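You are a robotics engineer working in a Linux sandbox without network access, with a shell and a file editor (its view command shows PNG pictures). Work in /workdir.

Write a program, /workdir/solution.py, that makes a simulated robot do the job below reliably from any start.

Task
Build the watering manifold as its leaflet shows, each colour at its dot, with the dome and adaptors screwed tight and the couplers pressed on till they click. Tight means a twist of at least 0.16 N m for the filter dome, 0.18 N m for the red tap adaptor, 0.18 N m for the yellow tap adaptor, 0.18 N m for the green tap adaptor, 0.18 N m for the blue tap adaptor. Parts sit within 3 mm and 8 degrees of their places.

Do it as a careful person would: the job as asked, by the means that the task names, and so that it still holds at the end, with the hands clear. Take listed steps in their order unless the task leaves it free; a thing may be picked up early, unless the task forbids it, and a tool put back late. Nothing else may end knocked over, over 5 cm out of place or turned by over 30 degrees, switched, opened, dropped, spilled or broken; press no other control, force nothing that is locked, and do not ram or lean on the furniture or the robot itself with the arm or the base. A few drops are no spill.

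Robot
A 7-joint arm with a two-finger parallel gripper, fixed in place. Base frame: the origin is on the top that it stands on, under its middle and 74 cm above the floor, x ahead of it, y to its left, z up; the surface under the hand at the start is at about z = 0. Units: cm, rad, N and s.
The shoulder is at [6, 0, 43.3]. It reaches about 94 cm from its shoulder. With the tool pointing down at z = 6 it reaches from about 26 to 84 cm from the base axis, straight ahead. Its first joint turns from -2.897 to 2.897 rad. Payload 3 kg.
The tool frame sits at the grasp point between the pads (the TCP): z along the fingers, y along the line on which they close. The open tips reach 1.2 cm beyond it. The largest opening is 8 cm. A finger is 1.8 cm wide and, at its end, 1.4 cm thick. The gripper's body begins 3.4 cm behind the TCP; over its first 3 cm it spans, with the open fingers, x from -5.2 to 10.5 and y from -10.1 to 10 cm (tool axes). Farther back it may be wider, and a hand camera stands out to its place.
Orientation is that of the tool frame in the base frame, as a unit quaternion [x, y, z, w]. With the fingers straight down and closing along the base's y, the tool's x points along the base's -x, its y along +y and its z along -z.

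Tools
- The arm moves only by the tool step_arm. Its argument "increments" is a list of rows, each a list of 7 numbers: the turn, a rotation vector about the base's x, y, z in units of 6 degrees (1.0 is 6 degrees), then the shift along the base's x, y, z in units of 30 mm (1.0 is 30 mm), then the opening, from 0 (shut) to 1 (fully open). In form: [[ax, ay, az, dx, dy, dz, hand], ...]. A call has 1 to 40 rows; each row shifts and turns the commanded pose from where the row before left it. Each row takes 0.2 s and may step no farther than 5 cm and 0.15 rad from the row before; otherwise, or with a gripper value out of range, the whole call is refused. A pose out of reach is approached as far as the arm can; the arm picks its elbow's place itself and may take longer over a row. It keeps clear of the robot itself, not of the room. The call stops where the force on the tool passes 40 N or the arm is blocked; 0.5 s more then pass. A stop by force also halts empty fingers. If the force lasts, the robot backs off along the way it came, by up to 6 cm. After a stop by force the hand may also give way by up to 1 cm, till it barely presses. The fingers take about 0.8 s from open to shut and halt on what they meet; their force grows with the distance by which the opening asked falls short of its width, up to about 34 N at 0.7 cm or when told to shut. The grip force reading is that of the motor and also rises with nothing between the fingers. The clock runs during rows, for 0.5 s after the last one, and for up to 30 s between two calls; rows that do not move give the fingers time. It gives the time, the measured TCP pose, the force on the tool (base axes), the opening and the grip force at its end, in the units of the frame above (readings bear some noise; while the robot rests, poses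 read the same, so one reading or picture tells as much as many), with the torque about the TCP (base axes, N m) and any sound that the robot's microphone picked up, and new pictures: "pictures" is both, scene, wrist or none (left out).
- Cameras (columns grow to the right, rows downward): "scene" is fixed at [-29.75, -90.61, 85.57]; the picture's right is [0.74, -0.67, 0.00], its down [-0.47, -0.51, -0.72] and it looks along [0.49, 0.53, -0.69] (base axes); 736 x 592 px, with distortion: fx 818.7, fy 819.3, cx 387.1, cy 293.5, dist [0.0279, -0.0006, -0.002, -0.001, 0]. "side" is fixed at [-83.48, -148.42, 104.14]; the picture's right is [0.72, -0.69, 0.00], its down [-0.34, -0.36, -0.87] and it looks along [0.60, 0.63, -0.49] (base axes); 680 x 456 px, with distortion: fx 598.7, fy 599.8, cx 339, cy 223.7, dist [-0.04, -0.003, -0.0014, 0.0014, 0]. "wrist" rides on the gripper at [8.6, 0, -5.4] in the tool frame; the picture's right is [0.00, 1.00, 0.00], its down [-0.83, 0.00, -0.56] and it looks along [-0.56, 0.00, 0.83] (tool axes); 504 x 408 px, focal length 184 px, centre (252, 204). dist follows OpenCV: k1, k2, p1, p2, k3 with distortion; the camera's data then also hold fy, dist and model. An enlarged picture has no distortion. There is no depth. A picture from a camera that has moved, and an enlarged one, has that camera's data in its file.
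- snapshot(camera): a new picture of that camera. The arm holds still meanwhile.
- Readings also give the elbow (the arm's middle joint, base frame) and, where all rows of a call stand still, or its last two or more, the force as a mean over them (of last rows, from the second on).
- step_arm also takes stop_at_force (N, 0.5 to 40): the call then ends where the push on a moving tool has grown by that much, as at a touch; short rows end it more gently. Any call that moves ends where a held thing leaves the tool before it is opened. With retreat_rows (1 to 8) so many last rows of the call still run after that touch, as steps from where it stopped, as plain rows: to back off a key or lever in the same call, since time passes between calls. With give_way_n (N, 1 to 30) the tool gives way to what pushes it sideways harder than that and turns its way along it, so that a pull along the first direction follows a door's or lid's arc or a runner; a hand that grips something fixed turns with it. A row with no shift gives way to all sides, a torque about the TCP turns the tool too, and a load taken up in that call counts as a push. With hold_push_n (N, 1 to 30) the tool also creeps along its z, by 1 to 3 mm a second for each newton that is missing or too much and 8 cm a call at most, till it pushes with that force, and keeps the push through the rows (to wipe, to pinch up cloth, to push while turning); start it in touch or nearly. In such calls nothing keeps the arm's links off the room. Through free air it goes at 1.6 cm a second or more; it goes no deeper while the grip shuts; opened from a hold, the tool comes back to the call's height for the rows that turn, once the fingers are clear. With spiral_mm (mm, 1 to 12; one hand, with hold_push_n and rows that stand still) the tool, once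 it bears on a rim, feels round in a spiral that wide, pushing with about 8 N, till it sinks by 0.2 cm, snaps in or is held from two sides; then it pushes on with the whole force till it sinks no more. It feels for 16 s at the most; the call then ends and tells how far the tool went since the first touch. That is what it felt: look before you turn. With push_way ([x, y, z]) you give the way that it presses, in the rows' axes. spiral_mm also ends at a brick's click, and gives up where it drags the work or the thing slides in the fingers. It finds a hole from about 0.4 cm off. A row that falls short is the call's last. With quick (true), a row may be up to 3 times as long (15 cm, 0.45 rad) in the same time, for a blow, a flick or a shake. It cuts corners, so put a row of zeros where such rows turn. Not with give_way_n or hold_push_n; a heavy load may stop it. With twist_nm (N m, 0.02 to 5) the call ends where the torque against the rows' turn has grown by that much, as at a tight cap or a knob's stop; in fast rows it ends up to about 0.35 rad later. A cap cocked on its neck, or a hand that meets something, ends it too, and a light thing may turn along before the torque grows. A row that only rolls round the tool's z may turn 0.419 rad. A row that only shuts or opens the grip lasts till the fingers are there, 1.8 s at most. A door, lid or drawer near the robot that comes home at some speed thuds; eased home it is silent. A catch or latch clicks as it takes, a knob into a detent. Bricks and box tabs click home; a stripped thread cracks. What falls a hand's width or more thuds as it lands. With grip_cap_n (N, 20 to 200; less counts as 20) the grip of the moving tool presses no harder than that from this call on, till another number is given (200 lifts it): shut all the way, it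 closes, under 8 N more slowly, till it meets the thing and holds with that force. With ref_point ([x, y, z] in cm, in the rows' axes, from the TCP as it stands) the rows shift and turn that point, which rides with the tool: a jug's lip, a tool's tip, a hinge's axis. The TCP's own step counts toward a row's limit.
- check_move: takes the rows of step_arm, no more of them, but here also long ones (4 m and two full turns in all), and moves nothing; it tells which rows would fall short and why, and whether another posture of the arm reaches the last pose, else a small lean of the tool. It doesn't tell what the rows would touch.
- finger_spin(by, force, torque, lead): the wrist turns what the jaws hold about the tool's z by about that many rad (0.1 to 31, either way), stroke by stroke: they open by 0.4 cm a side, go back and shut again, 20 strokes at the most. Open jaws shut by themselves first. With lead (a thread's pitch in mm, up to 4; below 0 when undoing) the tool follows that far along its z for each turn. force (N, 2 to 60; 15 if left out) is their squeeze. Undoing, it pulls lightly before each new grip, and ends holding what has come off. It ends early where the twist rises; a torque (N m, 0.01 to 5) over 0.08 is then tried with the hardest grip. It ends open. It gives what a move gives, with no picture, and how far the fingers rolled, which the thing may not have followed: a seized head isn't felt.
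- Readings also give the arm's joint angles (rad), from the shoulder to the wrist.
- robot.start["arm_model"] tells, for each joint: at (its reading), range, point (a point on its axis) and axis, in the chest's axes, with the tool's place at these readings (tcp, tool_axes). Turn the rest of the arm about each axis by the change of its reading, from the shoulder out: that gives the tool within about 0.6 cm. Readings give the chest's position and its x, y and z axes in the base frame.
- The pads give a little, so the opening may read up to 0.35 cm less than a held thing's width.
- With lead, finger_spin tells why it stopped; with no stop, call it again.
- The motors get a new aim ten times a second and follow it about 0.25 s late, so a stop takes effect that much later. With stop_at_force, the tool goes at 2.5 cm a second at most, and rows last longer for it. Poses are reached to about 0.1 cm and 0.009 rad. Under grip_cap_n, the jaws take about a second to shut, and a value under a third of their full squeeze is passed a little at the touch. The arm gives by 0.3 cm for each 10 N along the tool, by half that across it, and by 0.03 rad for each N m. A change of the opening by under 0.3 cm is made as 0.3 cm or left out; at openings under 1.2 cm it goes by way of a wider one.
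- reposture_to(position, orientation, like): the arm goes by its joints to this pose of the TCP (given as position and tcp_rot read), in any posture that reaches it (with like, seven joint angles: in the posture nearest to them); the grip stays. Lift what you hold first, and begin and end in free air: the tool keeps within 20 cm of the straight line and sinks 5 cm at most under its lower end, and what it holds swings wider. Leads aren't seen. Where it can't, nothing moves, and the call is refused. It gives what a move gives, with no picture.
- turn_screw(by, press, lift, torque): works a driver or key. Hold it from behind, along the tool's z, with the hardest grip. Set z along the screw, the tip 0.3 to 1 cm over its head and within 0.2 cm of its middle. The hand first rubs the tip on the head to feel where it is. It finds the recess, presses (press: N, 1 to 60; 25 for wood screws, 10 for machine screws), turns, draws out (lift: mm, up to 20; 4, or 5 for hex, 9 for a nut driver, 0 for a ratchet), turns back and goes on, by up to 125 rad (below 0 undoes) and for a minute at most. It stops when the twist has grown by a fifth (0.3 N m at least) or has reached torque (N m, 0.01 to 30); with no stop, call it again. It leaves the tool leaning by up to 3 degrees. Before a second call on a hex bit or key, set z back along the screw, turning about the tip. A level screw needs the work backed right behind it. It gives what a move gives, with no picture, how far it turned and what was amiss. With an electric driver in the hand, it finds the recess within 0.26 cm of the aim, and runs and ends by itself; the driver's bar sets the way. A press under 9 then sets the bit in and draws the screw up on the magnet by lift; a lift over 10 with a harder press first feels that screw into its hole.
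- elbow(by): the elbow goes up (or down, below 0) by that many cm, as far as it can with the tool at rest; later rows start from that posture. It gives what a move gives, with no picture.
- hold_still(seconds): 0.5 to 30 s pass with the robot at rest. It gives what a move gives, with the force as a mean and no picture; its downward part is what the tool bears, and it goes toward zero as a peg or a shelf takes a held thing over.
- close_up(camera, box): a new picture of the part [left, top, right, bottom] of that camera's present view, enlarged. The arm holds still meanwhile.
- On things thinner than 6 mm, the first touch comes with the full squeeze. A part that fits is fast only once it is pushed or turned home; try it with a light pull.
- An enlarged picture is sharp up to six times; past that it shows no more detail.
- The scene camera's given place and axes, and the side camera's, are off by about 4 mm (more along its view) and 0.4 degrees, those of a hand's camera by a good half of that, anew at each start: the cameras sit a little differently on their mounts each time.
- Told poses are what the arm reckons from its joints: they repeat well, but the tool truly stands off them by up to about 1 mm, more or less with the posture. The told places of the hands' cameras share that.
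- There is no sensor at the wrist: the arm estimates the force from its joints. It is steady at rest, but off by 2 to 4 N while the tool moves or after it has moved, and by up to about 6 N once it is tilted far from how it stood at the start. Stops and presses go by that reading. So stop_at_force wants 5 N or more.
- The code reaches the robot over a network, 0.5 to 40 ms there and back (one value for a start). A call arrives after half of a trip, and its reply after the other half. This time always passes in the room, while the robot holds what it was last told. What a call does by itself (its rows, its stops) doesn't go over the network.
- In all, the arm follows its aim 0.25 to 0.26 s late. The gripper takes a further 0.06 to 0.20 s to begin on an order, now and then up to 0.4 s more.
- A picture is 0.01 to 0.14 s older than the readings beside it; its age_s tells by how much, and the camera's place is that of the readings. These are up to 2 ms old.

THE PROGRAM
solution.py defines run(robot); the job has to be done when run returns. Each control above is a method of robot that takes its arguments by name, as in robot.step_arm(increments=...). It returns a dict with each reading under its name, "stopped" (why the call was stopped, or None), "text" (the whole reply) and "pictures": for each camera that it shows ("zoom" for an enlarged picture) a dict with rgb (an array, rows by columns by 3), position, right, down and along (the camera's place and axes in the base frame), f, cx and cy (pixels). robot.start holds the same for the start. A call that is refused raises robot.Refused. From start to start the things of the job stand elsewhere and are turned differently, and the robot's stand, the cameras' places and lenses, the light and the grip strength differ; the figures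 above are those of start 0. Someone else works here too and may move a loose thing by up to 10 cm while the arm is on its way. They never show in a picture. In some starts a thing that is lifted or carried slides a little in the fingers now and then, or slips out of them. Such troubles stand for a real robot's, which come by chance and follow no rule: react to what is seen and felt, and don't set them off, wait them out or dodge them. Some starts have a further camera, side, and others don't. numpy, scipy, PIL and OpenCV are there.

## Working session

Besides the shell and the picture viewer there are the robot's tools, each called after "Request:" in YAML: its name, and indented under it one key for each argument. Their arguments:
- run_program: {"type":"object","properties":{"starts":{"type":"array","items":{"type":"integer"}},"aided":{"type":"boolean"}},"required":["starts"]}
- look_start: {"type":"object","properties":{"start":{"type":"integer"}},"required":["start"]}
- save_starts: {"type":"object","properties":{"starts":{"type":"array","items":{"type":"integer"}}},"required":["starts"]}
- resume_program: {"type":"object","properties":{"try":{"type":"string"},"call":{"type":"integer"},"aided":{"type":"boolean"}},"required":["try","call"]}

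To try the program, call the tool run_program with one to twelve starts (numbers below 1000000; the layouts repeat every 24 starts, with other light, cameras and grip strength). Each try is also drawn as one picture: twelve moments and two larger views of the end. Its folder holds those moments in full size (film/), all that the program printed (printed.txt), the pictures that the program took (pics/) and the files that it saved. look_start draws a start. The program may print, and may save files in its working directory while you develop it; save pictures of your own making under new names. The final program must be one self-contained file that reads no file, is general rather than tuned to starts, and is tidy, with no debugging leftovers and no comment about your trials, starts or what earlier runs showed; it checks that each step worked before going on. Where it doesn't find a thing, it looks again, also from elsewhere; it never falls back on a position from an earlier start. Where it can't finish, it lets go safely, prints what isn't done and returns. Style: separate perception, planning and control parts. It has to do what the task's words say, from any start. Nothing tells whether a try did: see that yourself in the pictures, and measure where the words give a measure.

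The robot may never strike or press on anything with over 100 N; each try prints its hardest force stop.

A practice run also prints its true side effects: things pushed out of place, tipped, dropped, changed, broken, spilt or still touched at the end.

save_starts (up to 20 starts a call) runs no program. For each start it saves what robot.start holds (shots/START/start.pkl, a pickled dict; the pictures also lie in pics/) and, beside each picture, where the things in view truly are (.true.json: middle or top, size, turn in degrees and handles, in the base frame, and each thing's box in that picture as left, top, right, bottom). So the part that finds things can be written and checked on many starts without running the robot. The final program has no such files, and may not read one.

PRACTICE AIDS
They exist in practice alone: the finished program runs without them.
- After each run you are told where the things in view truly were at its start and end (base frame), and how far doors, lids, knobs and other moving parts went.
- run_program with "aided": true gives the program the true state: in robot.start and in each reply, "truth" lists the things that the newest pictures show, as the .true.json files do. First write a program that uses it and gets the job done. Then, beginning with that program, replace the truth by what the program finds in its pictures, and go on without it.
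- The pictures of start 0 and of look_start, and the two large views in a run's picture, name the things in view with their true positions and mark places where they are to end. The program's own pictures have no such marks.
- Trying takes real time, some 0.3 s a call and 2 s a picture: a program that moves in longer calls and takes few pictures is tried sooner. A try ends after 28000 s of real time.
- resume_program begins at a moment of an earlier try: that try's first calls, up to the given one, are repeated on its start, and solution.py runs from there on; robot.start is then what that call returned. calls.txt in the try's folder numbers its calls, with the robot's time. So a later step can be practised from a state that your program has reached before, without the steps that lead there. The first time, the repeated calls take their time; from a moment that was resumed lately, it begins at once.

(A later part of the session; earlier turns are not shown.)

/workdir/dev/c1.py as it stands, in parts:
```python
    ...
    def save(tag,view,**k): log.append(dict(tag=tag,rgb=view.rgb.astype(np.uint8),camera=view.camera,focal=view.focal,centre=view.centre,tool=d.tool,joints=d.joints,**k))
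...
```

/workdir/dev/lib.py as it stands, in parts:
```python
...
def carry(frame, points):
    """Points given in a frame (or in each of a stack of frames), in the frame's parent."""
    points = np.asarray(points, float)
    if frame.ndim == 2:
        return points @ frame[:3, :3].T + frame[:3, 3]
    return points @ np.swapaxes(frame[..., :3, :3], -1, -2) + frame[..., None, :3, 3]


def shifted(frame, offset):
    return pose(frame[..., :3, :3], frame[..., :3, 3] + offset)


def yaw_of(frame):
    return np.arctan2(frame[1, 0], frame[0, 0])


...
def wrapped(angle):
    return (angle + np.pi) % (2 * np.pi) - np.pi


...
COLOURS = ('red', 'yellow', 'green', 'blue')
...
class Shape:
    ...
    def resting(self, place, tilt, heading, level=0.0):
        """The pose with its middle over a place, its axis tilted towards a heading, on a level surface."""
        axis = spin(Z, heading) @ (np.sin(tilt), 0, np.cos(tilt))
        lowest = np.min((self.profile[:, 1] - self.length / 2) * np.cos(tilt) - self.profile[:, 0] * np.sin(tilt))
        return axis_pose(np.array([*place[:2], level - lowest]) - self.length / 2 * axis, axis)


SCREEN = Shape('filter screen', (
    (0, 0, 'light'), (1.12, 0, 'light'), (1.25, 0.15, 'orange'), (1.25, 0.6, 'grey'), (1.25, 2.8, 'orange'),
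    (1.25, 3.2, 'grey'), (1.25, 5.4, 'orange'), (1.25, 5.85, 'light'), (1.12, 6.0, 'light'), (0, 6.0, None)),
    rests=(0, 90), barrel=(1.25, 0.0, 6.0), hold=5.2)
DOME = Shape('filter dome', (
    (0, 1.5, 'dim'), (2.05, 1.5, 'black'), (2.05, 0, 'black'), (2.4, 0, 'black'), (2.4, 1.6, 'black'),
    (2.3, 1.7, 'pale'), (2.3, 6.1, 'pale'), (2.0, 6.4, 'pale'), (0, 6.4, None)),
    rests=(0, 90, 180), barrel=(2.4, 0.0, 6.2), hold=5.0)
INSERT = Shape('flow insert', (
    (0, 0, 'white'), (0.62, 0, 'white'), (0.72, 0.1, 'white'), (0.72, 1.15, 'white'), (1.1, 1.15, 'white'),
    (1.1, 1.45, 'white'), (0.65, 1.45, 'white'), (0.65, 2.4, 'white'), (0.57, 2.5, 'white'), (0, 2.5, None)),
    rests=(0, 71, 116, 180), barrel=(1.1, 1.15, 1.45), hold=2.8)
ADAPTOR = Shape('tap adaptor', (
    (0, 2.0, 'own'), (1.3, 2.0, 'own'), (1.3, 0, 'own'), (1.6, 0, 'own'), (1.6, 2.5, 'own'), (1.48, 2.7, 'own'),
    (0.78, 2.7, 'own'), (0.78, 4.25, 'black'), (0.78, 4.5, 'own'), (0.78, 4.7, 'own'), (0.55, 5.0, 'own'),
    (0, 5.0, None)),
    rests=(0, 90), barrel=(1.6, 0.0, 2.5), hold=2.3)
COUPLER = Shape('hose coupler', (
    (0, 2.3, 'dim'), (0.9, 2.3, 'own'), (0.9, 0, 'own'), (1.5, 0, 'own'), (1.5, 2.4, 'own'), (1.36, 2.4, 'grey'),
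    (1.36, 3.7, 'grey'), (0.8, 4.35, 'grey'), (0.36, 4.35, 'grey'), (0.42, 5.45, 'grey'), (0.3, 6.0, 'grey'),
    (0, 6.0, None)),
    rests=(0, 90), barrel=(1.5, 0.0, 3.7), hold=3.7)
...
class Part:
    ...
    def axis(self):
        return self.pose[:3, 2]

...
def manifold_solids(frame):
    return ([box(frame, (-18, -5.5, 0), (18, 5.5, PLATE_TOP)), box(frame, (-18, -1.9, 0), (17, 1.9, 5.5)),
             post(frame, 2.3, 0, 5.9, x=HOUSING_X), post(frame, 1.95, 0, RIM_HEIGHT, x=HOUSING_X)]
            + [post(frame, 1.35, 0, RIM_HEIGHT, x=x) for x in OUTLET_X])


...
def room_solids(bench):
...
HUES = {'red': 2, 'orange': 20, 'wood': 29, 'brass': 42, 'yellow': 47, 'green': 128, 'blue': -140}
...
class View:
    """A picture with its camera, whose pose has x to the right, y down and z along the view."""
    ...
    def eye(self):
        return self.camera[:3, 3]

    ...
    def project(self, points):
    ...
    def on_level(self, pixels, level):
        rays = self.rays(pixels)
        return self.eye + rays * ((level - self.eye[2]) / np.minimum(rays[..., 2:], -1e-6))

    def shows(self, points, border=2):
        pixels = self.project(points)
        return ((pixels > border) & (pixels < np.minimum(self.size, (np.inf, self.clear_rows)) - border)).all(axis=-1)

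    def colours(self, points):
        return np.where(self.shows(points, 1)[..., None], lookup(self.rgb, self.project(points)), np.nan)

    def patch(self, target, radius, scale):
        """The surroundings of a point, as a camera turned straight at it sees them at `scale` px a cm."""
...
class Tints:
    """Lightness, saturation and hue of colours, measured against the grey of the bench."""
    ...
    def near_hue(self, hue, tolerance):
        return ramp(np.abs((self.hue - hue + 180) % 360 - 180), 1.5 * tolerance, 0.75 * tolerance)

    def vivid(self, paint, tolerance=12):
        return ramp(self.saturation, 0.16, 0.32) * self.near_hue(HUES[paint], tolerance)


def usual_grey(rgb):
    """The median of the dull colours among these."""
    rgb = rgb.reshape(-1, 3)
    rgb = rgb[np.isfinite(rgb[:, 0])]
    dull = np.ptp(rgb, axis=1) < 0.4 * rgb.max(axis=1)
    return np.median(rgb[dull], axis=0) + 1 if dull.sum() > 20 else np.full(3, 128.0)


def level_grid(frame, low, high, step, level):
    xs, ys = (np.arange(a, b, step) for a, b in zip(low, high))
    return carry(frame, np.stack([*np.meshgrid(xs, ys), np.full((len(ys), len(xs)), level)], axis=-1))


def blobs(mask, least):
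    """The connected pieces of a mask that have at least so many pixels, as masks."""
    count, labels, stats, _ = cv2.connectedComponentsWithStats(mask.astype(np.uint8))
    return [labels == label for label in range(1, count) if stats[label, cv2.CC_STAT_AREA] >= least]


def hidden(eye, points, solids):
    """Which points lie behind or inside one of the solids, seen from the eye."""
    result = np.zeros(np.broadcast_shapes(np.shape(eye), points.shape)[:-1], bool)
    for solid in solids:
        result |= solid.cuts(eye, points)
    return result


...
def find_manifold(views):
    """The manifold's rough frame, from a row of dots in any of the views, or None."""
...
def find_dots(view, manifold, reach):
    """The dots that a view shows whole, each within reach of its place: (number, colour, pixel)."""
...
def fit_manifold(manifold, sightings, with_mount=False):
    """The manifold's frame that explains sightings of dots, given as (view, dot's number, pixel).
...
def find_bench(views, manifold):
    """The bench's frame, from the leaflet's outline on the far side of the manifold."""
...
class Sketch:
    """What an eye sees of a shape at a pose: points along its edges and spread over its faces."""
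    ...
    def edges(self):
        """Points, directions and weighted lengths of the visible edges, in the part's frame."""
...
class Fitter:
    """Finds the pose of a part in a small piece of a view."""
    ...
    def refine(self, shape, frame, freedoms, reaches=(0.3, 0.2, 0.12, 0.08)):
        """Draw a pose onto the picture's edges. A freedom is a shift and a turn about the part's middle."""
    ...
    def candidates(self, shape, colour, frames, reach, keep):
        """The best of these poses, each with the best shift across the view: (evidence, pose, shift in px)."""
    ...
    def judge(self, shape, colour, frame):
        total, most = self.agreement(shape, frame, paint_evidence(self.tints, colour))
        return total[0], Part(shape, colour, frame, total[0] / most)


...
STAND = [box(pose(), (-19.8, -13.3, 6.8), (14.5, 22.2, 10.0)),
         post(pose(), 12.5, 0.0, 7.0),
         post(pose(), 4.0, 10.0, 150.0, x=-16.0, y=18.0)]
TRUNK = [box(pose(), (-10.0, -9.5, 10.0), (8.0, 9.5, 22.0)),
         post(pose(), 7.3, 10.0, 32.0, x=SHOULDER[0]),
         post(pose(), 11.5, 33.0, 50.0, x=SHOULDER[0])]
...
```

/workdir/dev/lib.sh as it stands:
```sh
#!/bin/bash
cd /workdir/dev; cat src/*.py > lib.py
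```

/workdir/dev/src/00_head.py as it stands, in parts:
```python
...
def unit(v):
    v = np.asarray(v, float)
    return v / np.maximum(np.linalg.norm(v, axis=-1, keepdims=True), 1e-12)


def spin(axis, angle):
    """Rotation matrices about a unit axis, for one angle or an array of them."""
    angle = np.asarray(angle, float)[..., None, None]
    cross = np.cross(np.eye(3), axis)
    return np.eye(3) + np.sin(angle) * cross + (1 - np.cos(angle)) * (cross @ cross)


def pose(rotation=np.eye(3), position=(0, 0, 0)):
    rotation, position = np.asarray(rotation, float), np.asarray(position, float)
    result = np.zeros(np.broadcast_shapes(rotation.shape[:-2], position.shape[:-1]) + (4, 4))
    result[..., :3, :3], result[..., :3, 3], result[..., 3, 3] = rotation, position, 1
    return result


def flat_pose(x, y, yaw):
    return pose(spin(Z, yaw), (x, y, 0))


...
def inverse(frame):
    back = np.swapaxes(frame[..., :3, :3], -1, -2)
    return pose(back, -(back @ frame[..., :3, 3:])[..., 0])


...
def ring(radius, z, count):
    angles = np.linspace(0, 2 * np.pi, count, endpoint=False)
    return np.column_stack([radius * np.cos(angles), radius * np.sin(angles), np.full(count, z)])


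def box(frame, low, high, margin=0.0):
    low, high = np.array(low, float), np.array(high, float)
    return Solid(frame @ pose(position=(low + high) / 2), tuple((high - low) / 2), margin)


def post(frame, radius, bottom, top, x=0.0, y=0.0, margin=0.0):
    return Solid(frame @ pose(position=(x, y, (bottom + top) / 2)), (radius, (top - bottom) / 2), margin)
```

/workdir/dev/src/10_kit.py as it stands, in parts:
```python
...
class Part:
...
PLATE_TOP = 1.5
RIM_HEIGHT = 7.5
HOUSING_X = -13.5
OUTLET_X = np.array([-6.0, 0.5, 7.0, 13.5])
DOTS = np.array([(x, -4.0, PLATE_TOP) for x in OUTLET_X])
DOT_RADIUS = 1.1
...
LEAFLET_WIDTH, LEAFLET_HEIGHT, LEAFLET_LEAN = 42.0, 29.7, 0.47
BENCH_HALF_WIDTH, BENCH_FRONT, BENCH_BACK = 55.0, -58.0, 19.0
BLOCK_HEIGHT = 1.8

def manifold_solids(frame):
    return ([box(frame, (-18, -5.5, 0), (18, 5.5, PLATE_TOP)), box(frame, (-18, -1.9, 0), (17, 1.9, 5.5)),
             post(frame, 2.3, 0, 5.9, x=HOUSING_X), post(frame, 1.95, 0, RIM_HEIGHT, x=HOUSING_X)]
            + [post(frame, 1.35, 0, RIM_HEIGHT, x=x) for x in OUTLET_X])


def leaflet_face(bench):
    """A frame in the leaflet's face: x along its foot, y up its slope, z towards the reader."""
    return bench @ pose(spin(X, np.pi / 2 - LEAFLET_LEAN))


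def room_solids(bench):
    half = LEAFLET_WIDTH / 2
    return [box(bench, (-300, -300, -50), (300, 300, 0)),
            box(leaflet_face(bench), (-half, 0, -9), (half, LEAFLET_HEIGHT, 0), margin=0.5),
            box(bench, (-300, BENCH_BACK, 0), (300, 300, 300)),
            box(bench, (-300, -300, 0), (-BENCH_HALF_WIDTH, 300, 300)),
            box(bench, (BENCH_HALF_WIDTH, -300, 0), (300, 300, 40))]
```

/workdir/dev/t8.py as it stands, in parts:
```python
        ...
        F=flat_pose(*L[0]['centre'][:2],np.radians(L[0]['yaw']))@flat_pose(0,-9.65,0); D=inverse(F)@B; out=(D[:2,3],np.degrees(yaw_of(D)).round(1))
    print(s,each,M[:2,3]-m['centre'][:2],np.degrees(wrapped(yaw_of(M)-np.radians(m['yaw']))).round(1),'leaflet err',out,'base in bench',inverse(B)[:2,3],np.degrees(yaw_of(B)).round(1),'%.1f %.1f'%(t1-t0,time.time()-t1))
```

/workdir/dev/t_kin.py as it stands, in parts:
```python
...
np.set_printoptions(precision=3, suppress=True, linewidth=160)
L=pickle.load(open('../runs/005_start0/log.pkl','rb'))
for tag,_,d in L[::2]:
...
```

```bash
cd /workdir/dev; cat >> src/22_parts.py <<'E'
def identify(view, target, shapes, colour, occluders, reach=2.0):
    """The part of one of these shapes that best explains what rests on the bench near a target."""
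    rough = Fitter(view, target, reach + 4.2, 14, occluders=occluders)
    found = []
    for shape in shapes:
        frames = [shape.resting(target, np.radians(tilt), heading) for tilt in shape.rests
                  for heading in (np.arange(0, 2 * np.pi, np.pi / 12) if tilt % 180 else [0])]
        for _, frame, shift in rough.candidates(shape, colour, frames, reach, 5):
            middle = carry(frame, shape.middle)
            frame = shifted(frame, rough.patch.on_level(rough.patch.project(middle) + shift, middle[2]) - middle)
            found.append(rough.judge(shape, colour, rough.refine(shape, frame, ON_BENCH, (0.35, 0.2))))
    found.sort(key=lambda candidate: -candidate[0])
    fine = Fitter(view, target, reach + 4.2, 28, rough.grey, occluders)
    return max((fine.judge(part.shape, colour, fine.refine(part.shape, part.pose, ON_BENCH, (0.2, 0.12, 0.08)))
                for _, part in found[:4]), key=lambda candidate: candidate[0])[1]


ON_BENCH = ((1, 0, 0, 0, 0, 0), (0, 1, 0, 0, 0, 0), (0, 0, 0, 0, 0, 0.5))


E
./lib.sh; cat > off.py <<'E'
from lib import *
import pickle,glob,time
from PIL import Image
np.set_printoptions(precision=2,suppress=True,linewidth=200)
def load(path):
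    D=pickle.load(open(path,'rb'))
    for l in D['log']: l['view']=View(l['rgb'].astype(np.float32),l['camera'],l['focal'],l['centre'],clear_rows=250 if l['tag'] in('cal','survey','last') else np.inf)
    return D
def calibrate(D,tag='calzoom'):
    V=[l['view'] for l in D['log'] if l['tag']==tag]
    M=find_manifold(V[:1]); S=[(v,n,p) for v in V for n,c,p in find_dots(v,M,0.8)]
    M,E,err=fit_manifold(M,S,True); return M,E,err,len(S)
def draw(view,part,size=300,radius=4.5):
    p=view.patch(part.middle,radius,size/2/radius); im=np.ascontiguousarray(np.nan_to_num(p.rgb).clip(0,255).astype(np.uint8))
    pts,_,w=Sketch(part.shape,part.pose,p.eye).edges()
    for u in p.project(carry(part.pose,pts)):
        cv2.circle(im,tuple(np.round((u-.5)*16).astype(int)),12,(255,0,255),-1,cv2.LINE_AA,4)
    cv2.putText(im,'%s %d %.2f'%(part.shape.name[-7:],round(np.degrees(part.tilt)),part.match),(3,14),0,.5,(0,0,0),3);cv2.putText(im,'%s %d %.2f'%(part.shape.name[-7:],round(np.degrees(part.tilt)),part.match),(3,14),0,.5,(255,255,255))
    return im
def sheet(ims,cols,out):
    h=max(i.shape[0] for i in ims); w=max(i.shape[1] for i in ims); m=np.zeros((h*((len(ims)+cols-1)//cols),w*cols,3),np.uint8)
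    for k,i in enumerate(ims): m[k//cols*h:k//cols*h+i.shape[0],k%cols*w:k%cols*w+i.shape[1]]=i
    Image.fromarray(m).save(out)
def kinds(name):
    c=name.split()[0]
    if c in COLOURS: return (ADAPTOR,COUPLER),c
    return (SCREEN,DOME,INSERT),None
E
cat > t10.py <<'E'
from off import *
import sys
ims=[]
for path in sys.argv[1:]:
    D=load(path+'/log.pkl')
    for tag in('cal','calzoom'):
        M,E,err,n=calibrate(D,tag); print(tag,n,'err %.3f'%err,M[:3,3],np.degrees(yaw_of(M)).round(2),E[:3,3],np.degrees(Rotation.from_matrix(E[:3,:3]).as_rotvec()))
    occ=manifold_solids(M)+STAND+[room_solids(D['B'])[1]]
    for l in D['log']:
        if l['tag']!='part': continue
        v=replace(l['view'],camera=l['camera']@E); t=l['thing']; t0=time.time()
        p=identify(v,l['target'],*kinds(t['name']),occ)
        print('%-20s %-13s'%(t['name'],p.shape.name),p.middle-t['centre'],'tilt',t['tilt'],round(np.degrees(p.tilt)),'dyaw %.0f'%(np.degrees(wrapped(np.arctan2(p.axis[1],p.axis[0])-np.radians(t['yaw'])))*(t['tilt']>5)),'match %.2f'%p.match,'%.1fs'%(time.time()-t0))
        ims.append(draw(v,p,260,4.2 if p.shape is not INSERT else 2.2))
sheet(ims,7,'m1.png')
E
python3 t10.py ../runs/019_start0 ../runs/019_start13
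```

```text
cal 16 err 0.019 [ 39.41 -32.36   0.  ] -85.93 [ 0.27 -0.    0.04] [-0.32 -0.11 -0.09]
calzoom 16 err 0.014 [ 39.42 -32.36   0.  ] -85.93 [0.25 0.03 0.05] [-0.26 -0.08 -0.06]
flow insert          flow insert   [-0.02 -0.05 -0.05] tilt 0 0 dyaw 0 match 0.62 3.4s
green hose coupler   hose coupler  [-0.04 -0.07  0.  ] tilt 90 90 dyaw 1 match 0.68 2.0s
red hose coupler     hose coupler  [-0.06 -0.    0.  ] tilt 0 0 dyaw -0 match 0.66 1.9s
flow insert          flow insert   [-0.03 -0.   -0.05] tilt 0 0 dyaw -0 match 0.56 3.1s
blue hose coupler    hose coupler  [-0.04 -0.04  0.  ] tilt 90 90 dyaw 0 match 0.76 2.0s
flow insert          flow insert   [-0.13 -0.09 -0.05] tilt 0 0 dyaw -0 match 0.60 3.2s
yellow hose coupler  hose coupler  [-0.11 -0.06  0.  ] tilt 90 90 dyaw -1 match 0.78 2.0s
flow insert          flow insert   [-0.07 -0.03 -0.05] tilt 0 0 dyaw -0 match 0.57 3.2s
blue tap adaptor     tap adaptor   [-0.08 -0.    0.  ] tilt 90 90 dyaw -4 match 0.86 1.9s
filter screen        filter screen [-0.12 -0.04  0.  ] tilt 0 0 dyaw -0 match 0.61 3.0s
yellow tap adaptor   tap adaptor   [-0.13  0.    0.  ] tilt 90 90 dyaw -5 match 0.88 1.9s
green tap adaptor    tap adaptor   [-0.15  0.    0.  ] tilt 90 90 dyaw -5 match 0.73 1.9s
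red tap adaptor      tap adaptor   [-0.08  0.04  0.  ] tilt 90 90 dyaw -5 match 0.89 1.9s
filter dome          filter dome   [-0.06  0.03 -0.  ] tilt 90 90 dyaw 1 match 0.81 3.1s
cal 16 err 0.048 [35.72 40.49  0.  ] 179.17 [0.15 0.17 0.22] [-0.03 -0.07  0.04]
calzoom 15 err 0.021 [35.72 40.48  0.  ] 179.19 [0.14 0.18 0.22] [-0.01 -0.06  0.07]
flow insert          flow insert   [ 0.05  0.12 -0.01] tilt 116 116 dyaw -94 match 0.70 3.2s
flow insert          flow insert   [ 0.02  0.08 -0.05] tilt 0 0 dyaw -0 match 0.74 3.2s
flow insert          flow insert   [-0.02  0.08 -0.05] tilt 0 0 dyaw 0 match 0.77 3.2s
flow insert          flow insert   [ 0.02  0.04 -0.05] tilt 0 0 dyaw 0 match 0.76 3.3s
green hose coupler   hose coupler  [0.04 0.1  0.  ] tilt 0 0 dyaw 0 match 0.60 2.0s
red hose coupler     hose coupler  [0.03 0.09 0.  ] tilt 90 90 dyaw 0 match 0.83 2.1s
blue hose coupler    hose coupler  [0.05 0.04 0.  ] tilt 90 90 dyaw -0 match 0.77 2.0s
yellow hose coupler  hose coupler  [-0.    0.09  0.  ] tilt 90 90 dyaw -0 match 0.78 1.9s
yellow tap adaptor   tap adaptor   [0.01 0.08 0.  ] tilt 90 90 dyaw -5 match 0.89 1.9s
blue tap adaptor     tap adaptor   [-0.01  0.05  0.  ] tilt 90 90 dyaw -5 match 0.86 2.0s
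filter screen        filter screen [ 0.06 -0.08  0.  ] tilt 0 0 dyaw -0 match 0.54 3.3s
green tap adaptor    tap adaptor   [0.02 0.14 0.  ] tilt 90 90 dyaw -5 match 0.84 2.0s
filter dome          filter dome   [ 0.05  0.12 -0.  ] tilt 90 90 dyaw -0 match 0.70 3.2s
red tap adaptor      tap adaptor   [0.07 0.11 0.  ] tilt 90 90 dyaw -5 match 0.87 2.0s
```

View /workdir/dev/m1.png

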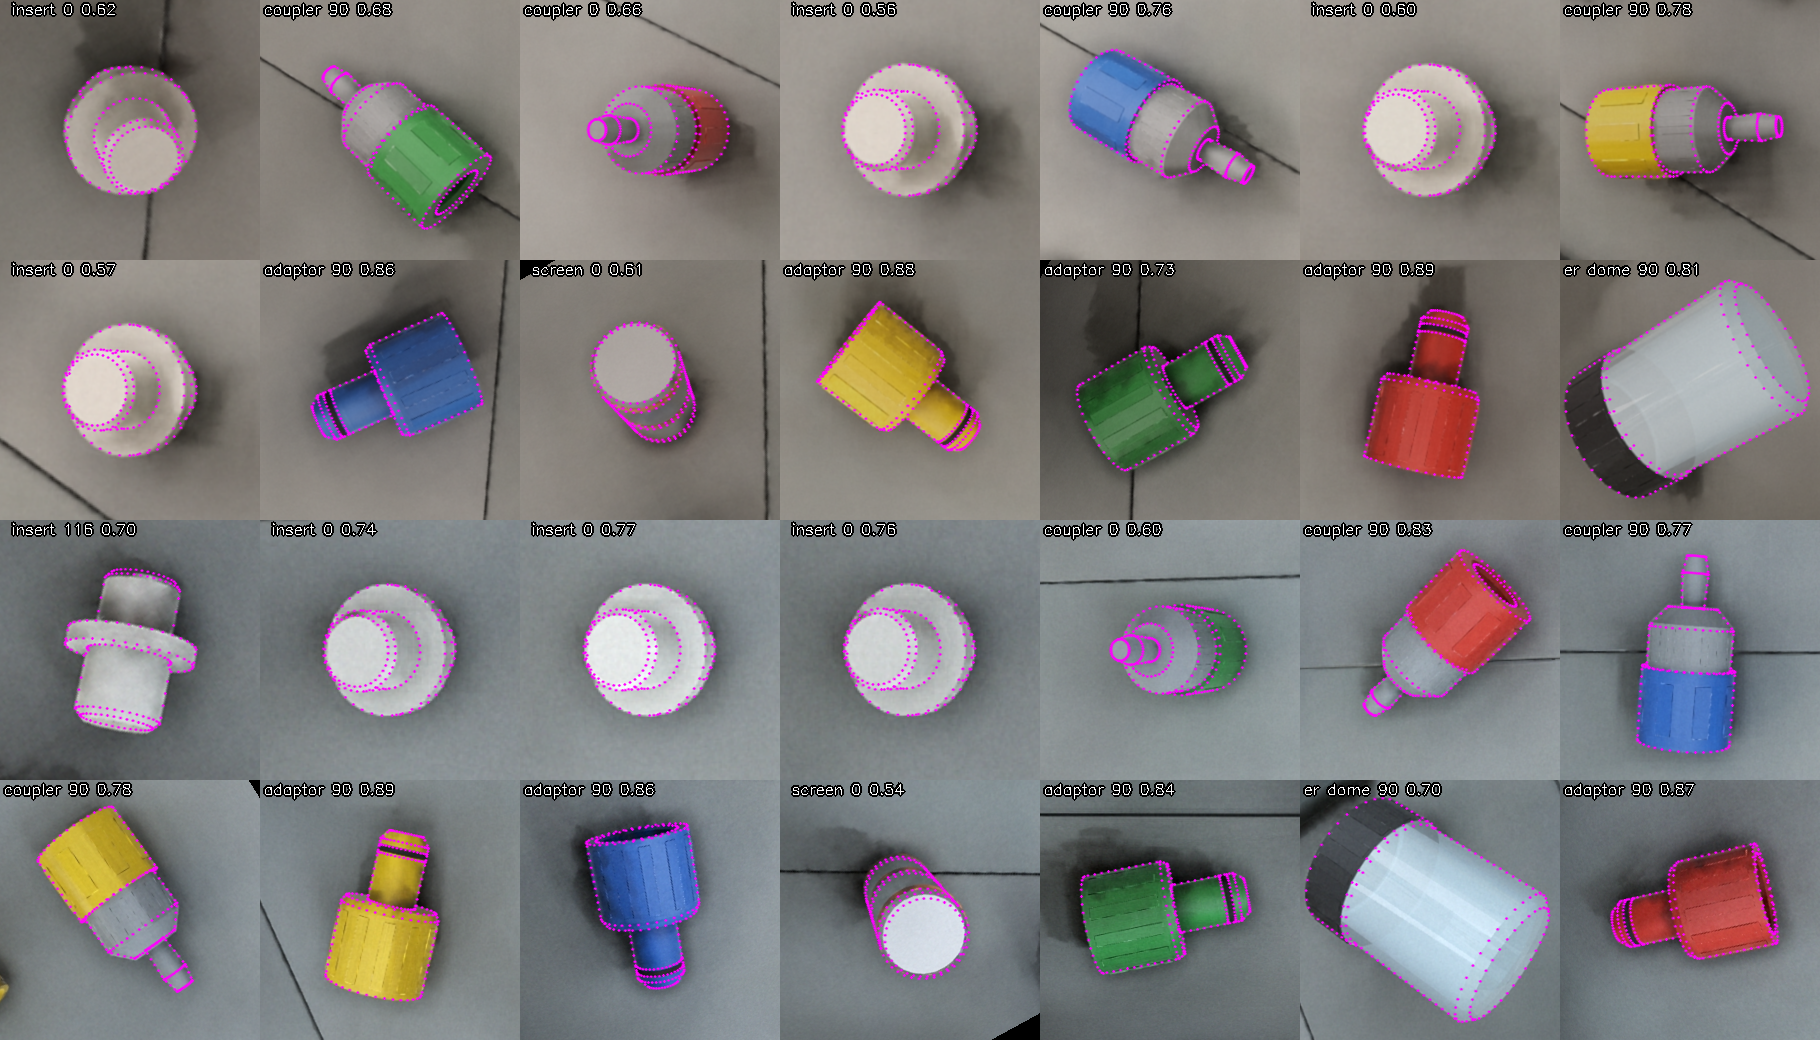

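```bash
cd /workdir/dev; python3 - <<'E'
s=open('src/10_kit.py').read()
a=s.index("def manifold_solids")
s=s[:a]+'''def leaflet_face(bench):
    """A frame in the leaflet's face: x along its foot, y up its slope, z towards the reader."""
    return bench @ pose(spin(X, np.pi / 2 - LEAFLET_LEAN))


@dataclass(eq=False)
class Seat:
    """A place on the manifold. The heights are those of the part's bottom."""
    shape: Shape
    colour: str
    x: float
    home: float         # when it is home
    entered: float      # it has found its bore or thread if it gets this far down
    mouth: float        # where it first meets anything
    fastening: str      # 'drop', 'press', 'screw' or 'click'
    twist: float = 0.0  # N m that count as tight
    filled: bool = False

    def __str__(self):
        owner = self.colour or ('' if self.x == HOUSING_X else f'outlet {list(OUTLET_X).index(self.x) + 1}')
        return f'{owner} {self.shape.name}'.strip()


def seats_in_order(dot_colours):
    outlets = list(zip(OUTLET_X, dot_colours))
    return ([Seat(SCREEN, None, HOUSING_X, 6.0, 6.3, RIM_HEIGHT, 'drop'),
             Seat(DOME, None, HOUSING_X, 6.3, 7.15, 12.0, 'screw', 0.16)]
            + [Seat(INSERT, None, x, 6.35, 7.1, RIM_HEIGHT, 'press') for x, _ in outlets]
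            + [Seat(ADAPTOR, colour, x, 6.4, 7.15, 8.9, 'screw', 0.18) for x, colour in outlets]
            + [Seat(COUPLER, colour, x, 9.1, 9.8, 11.4, 'click') for x, colour in outlets])


@dataclass
class World:
    """What is known of the bench and of the things on it."""
    manifold: np.ndarray
    bench: np.ndarray
    block: Solid = None
    loose: list = field(default_factory=list)
    seats: list = field(default_factory=list)

    def on_seat(self, seat, bottom=None):
        frame = self.manifold @ pose(position=(seat.x, 0, seat.home if bottom is None else bottom))
        return Part(seat.shape, seat.colour, frame)

    def leaflet(self):
        half = LEAFLET_WIDTH / 2
        return box(leaflet_face(self.bench), (-half, 0, -9), (half, LEAFLET_HEIGHT, 0), margin=0.5)

    def walls(self):
        return [box(self.bench, (-300, BENCH_BACK, 0), (300, 300, 300)),
                box(self.bench, (-300, -300, 0), (-BENCH_HALF_WIDTH, 300, 300)),
                box(self.bench, (BENCH_HALF_WIDTH, -300, 0), (300, 300, 60))]

    def plate(self):
        return box(self.manifold, (-18, -5.5, 0), (18, 5.5, PLATE_TOP))

    def pipework(self, without=None):
        """The manifold above its plate, with the parts that are on it."""
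        frame = self.manifold
        return ([box(frame, (-18, -1.9, PLATE_TOP), (16.8, 1.9, 5.5)),
                 post(frame, 2.3, PLATE_TOP, 5.9, x=HOUSING_X), post(frame, 1.95, 5.9, RIM_HEIGHT, x=HOUSING_X)]
                + [post(frame, 1.3, 5.5, RIM_HEIGHT, x=x) for x in OUTLET_X]
                + [solid for seat in self.seats if seat.filled and seat is not without
                   for solid in self.on_seat(seat).solids()])

    def fixtures(self):
        return [self.leaflet(), self.plate()] + self.pipework() + ([self.block] if self.block else [])

    def solids(self, without=None):
        """Everything that stands on the bench or round it."""
        return (self.walls() + self.fixtures()
                + [solid for part in self.loose if part is not without for solid in part.solids()])


'''
open('src/10_kit.py','w').write(s)
E
cat > src/23_stock.py <<'E'
@dataclass
class Spot:
    """Something seen on the bench, with the shapes and the colour that it may have."""
    place: np.ndarray
    shapes: tuple
    colour: str = None


class Overview:
    """A wide view of the hand camera, laid flat on the bench."""

    STEP = 0.2
    LEVEL = 1.6

    def __init__(self, view, world):
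        self.view, self.world = view, world
        middle = carry(inverse(world.bench), view.eye)[:2]
        span = min(1.5 * view.eye[2], 50)
        self.grid = level_grid(world.bench, np.maximum(middle - span, (-BENCH_HALF_WIDTH, BENCH_FRONT)),
                               np.minimum(middle + span, (BENCH_HALF_WIDTH, BENCH_BACK)), self.STEP, self.LEVEL)
        self.clear = self.sees(self.grid)
        rgb = np.where(self.clear[..., None], view.colours(self.grid), np.nan)
        self.tints = Tints(rgb, self.background(rgb))

    def sees(self, points):
        """Whether points are in the picture, sharp enough, and not behind anything that is known to be there."""
        world, offset = self.world, points - self.view.eye
        distance = np.linalg.norm(offset, axis=-1)
        seen = self.view.shows(points) & (distance < 58) & (-offset[..., 2] > 0.55 * distance)
        print_on_plate = [post(world.manifold, DOT_RADIUS, 0, self.LEVEL, *dot[:2]) for dot in DOTS]
        print_on_plate.append(box(world.manifold, (-16.7, -4.7, 0), (-10.3, -3.3, self.LEVEL)))
        masks = [replace(solid, margin=solid.margin + 0.4)
                 for solid in world.pipework() + print_on_plate + [world.leaflet()] + STAND + TRUNK]
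        masks.append(box(world.bench, (-LEAFLET_WIDTH / 2 - 1, 0, 0), (LEAFLET_WIDTH / 2 + 1, BENCH_BACK, 2)))
        seen[seen] = ~hidden(self.view.eye, points[seen], masks)
        return seen

    def background(self, rgb):
        """The bench's own grey at each place, which changes slowly with the light."""
        coarse = rgb[::4, ::4].copy()
        coarse[self.world.plate().distance(self.grid[::4, ::4]) < 1.5] = np.nan
        coarse = np.where(np.isnan(coarse), usual_grey(coarse), coarse)
        smooth = cv2.blur(cv2.medianBlur(coarse.astype(np.uint8), 25).astype(np.float32), (7, 7))
        return cv2.resize(smooth, rgb.shape[1::-1]) + 1

    @cached_property
    def wood(self):
        tints = self.tints
        mask = (tints.near_hue(HUES['wood'], 9) > 0.5) & (tints.saturation > 0.12) & (tints.saturation < 0.55)
        return max(blobs(mask, 20 / self.STEP ** 2), key=np.sum, default=None)

    def block(self):
        """A box round the wooden block and whether all of it is in view, or None."""
        if self.wood is None:
            return None
        middle, size, degrees = cv2.minAreaRect(self.grid[self.wood][:, :2].astype(np.float32))
        half = np.array(size) / 2
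        whole = self.clear[cv2.dilate(self.wood.astype(np.uint8), np.ones((5, 5))) > 0].all()
        return box(flat_pose(*middle, np.radians(degrees)), (*-half, 0), (*half, BLOCK_HEIGHT)), whole

    def spots(self):
        """The places where something stands out from the bench, the surest kinds first."""
        tints = self.tints
        off_wood = True if self.wood is None else cv2.dilate(self.wood.astype(np.uint8), np.ones((7, 7))) == 0
        kinds = [(tints.vivid(colour) > 0.6, 1.5, (ADAPTOR, COUPLER), colour) for colour in COLOURS]
        kinds += [((tints.light > 1.2) & (tints.saturation < 0.17), 0.8, (INSERT, SCREEN, DOME), None),
                  ((tints.near_hue(HUES['orange'], 9) > 0.5) & (tints.saturation > 0.17) & off_wood, 0.4, (SCREEN,), None)]
        return [Spot(self.grid[blob].mean(axis=0), shapes, colour) for mask, least, shapes, colour in kinds
                for blob in blobs(mask & self.clear, least / self.STEP ** 2) if blob.sum() < 70 / self.STEP ** 2]

    def explains(self, part, spot):
        beyond = spot.place + 2 * unit(spot.place - self.view.eye)
        return spot.colour in (None, part.colour) and hidden(self.view.eye, beyond, part.solids(0.5))

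    def misses(self, part, spots):
        """Whether a part's place is in plain view and it is not there."""
        others = [solid for other in self.world.loose if other is not part for solid in other.solids()]
        points = part.middle + (carry(part.pose, part.shape.hull) - part.middle) * 1.2
        return (self.sees(points).all() and not hidden(self.view.eye, points, others).any()
                and not any(self.explains(part, spot) and spot.colour == part.colour for spot in spots))


E
./lib.sh; cat > t11.py <<'E'
from off import *
import sys
ims=[]
for path in sys.argv[1:]:
    D=load(path+'/log.pkl'); M,E,err,n=calibrate(D)
    V=[replace(l['view'],camera=l['camera']@E) for l in D['log'] if l['tag'] in('survey','cal','last')]
    B=find_bench(V,M); W=World(M,B); L=[t for t in D['things'] if t['name']=='leaflet']
    if L: F=flat_pose(*L[0]['centre'][:2],np.radians(L[0]['yaw']))@flat_pose(0,-9.65,0); d=inverse(F)@B; print(path,'leaflet err',d[:2,3],np.degrees(yaw_of(d)).round(1))
    P=[t for t in D['things'] if not any(n in t['name'] for n in('leaflet','manifold','block'))]; hits=np.zeros(len(P),int); should=np.zeros(len(P),int); false=[]
    for v in V:
        t0=time.time(); O=Overview(v,W); S=O.spots(); b=O.block(); dt=time.time()-t0
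        im=np.nan_to_num(v.colours(O.grid)).astype(np.uint8); im[~O.clear]//=3; im=np.ascontiguousarray(im); got=set()
        for s in S:
            i=np.unravel_index(np.linalg.norm(O.grid-s.place,axis=-1).argmin(),O.clear.shape); cv2.circle(im,(int(i[1]),int(i[0])),3,(255,0,255),1)
            dd=[np.linalg.norm(np.cross(np.array(t['centre'])-v.eye,unit(s.place-v.eye))) if s.colour in (None,t['name'].split()[0]) else 99 for t in P]; k=np.argmin(dd)
            if dd[k]<3.2: got|={j for j in range(len(P)) if dd[j]<3.2 and (s.colour is not None or P[j]['name'].split()[0] not in COLOURS)}
            else: false.append((s.colour or s.shapes[0].name,carry(inverse(B),s.place)[:2].round().tolist()))
        for k,t in enumerate(P):
            hits[k]+=k in got
            if O.sees(np.array(t['centre'])+ring(3,0,8)).all() and k not in got: print('  missed',t['name'],t['centre'],np.linalg.norm(v.eye-t['centre']).round())
        ims.append(cv2.resize(im[::-1],None,fx=.7,fy=.7,interpolation=cv2.INTER_AREA))
    print(path,'hits',hits,'false',false,'%.2f'%dt)
sheet(ims[:20],5,'m1.png')
E
python3 t11.py ../runs/019_start0 ../runs/019_start13
```

```text
../runs/019_start0 leaflet err [-0.09  0.06] -0.2
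  missed red hose coupler [19.0, -59.6, 3.0] 33.0
../runs/019_start0 hits [5 7 5 6 3 4 4 4 4 6 2 2 6 4] false [('flow insert', [27.0, -21.0]), ('flow insert', [31.0, -17.0]), ('flow insert', [16.0, -1.0]), ('flow insert', [12.0, -0.0]), ('flow insert', [-11.0, -43.0]), ('flow insert', [-1.0, -33.0]), ('flow insert', [-2.0, -26.0]), ('flow insert', [-7.0, -19.0]), ('flow insert', [-3.0, -17.0]), ('flow insert', [-15.0, -0.0]), ('flow insert', [-5.0, -0.0]), ('flow insert', [-6.0, -52.0]), ('flow insert', [18.0, -36.0]), ('flow insert', [20.0, -31.0]), ('flow insert', [53.0, -18.0]), ('filter screen', [54.0, -4.0]), ('filter screen', [54.0, -0.0]), ('flow insert', [48.0, -45.0]), ('flow insert', [38.0, -44.0]), ('flow insert', [28.0, -40.0]), ('flow insert', [54.0, -39.0]), ('flow insert', [53.0, -21.0]), ('flow insert', [53.0, -16.0]), ('flow insert', [15.0, -0.0]), ('flow insert', [-24.0, -14.0]), ('flow insert', [-13.0, -0.0])] 0.10
../runs/019_start13 leaflet err [0.33 0.19] -0.2
  missed green hose coupler [61.8, 13.5, 3.0] 34.0
../runs/019_start13 hits [3 2 2 2 2 8 3 3 5 4 2 1 5 3] false [('flow insert', [-2.0, -15.0]), ('flow insert', [4.0, -0.0]), ('flow insert', [24.0, 1.0]), ('filter screen', [21.0, -4.0]), ('flow insert', [-18.0, -20.0]), ('flow insert', [-14.0, -16.0]), ('flow insert', [-7.0, -0.0]), ('flow insert', [-10.0, -37.0]), ('flow insert', [-7.0, -37.0]), ('flow insert', [-10.0, -34.0]), ('flow insert', [14.0, -21.0]), ('filter screen', [-50.0, -30.0]), ('flow insert', [-0.0, -0.0]), ('flow insert', [8.0, -54.0])] 0.10
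```

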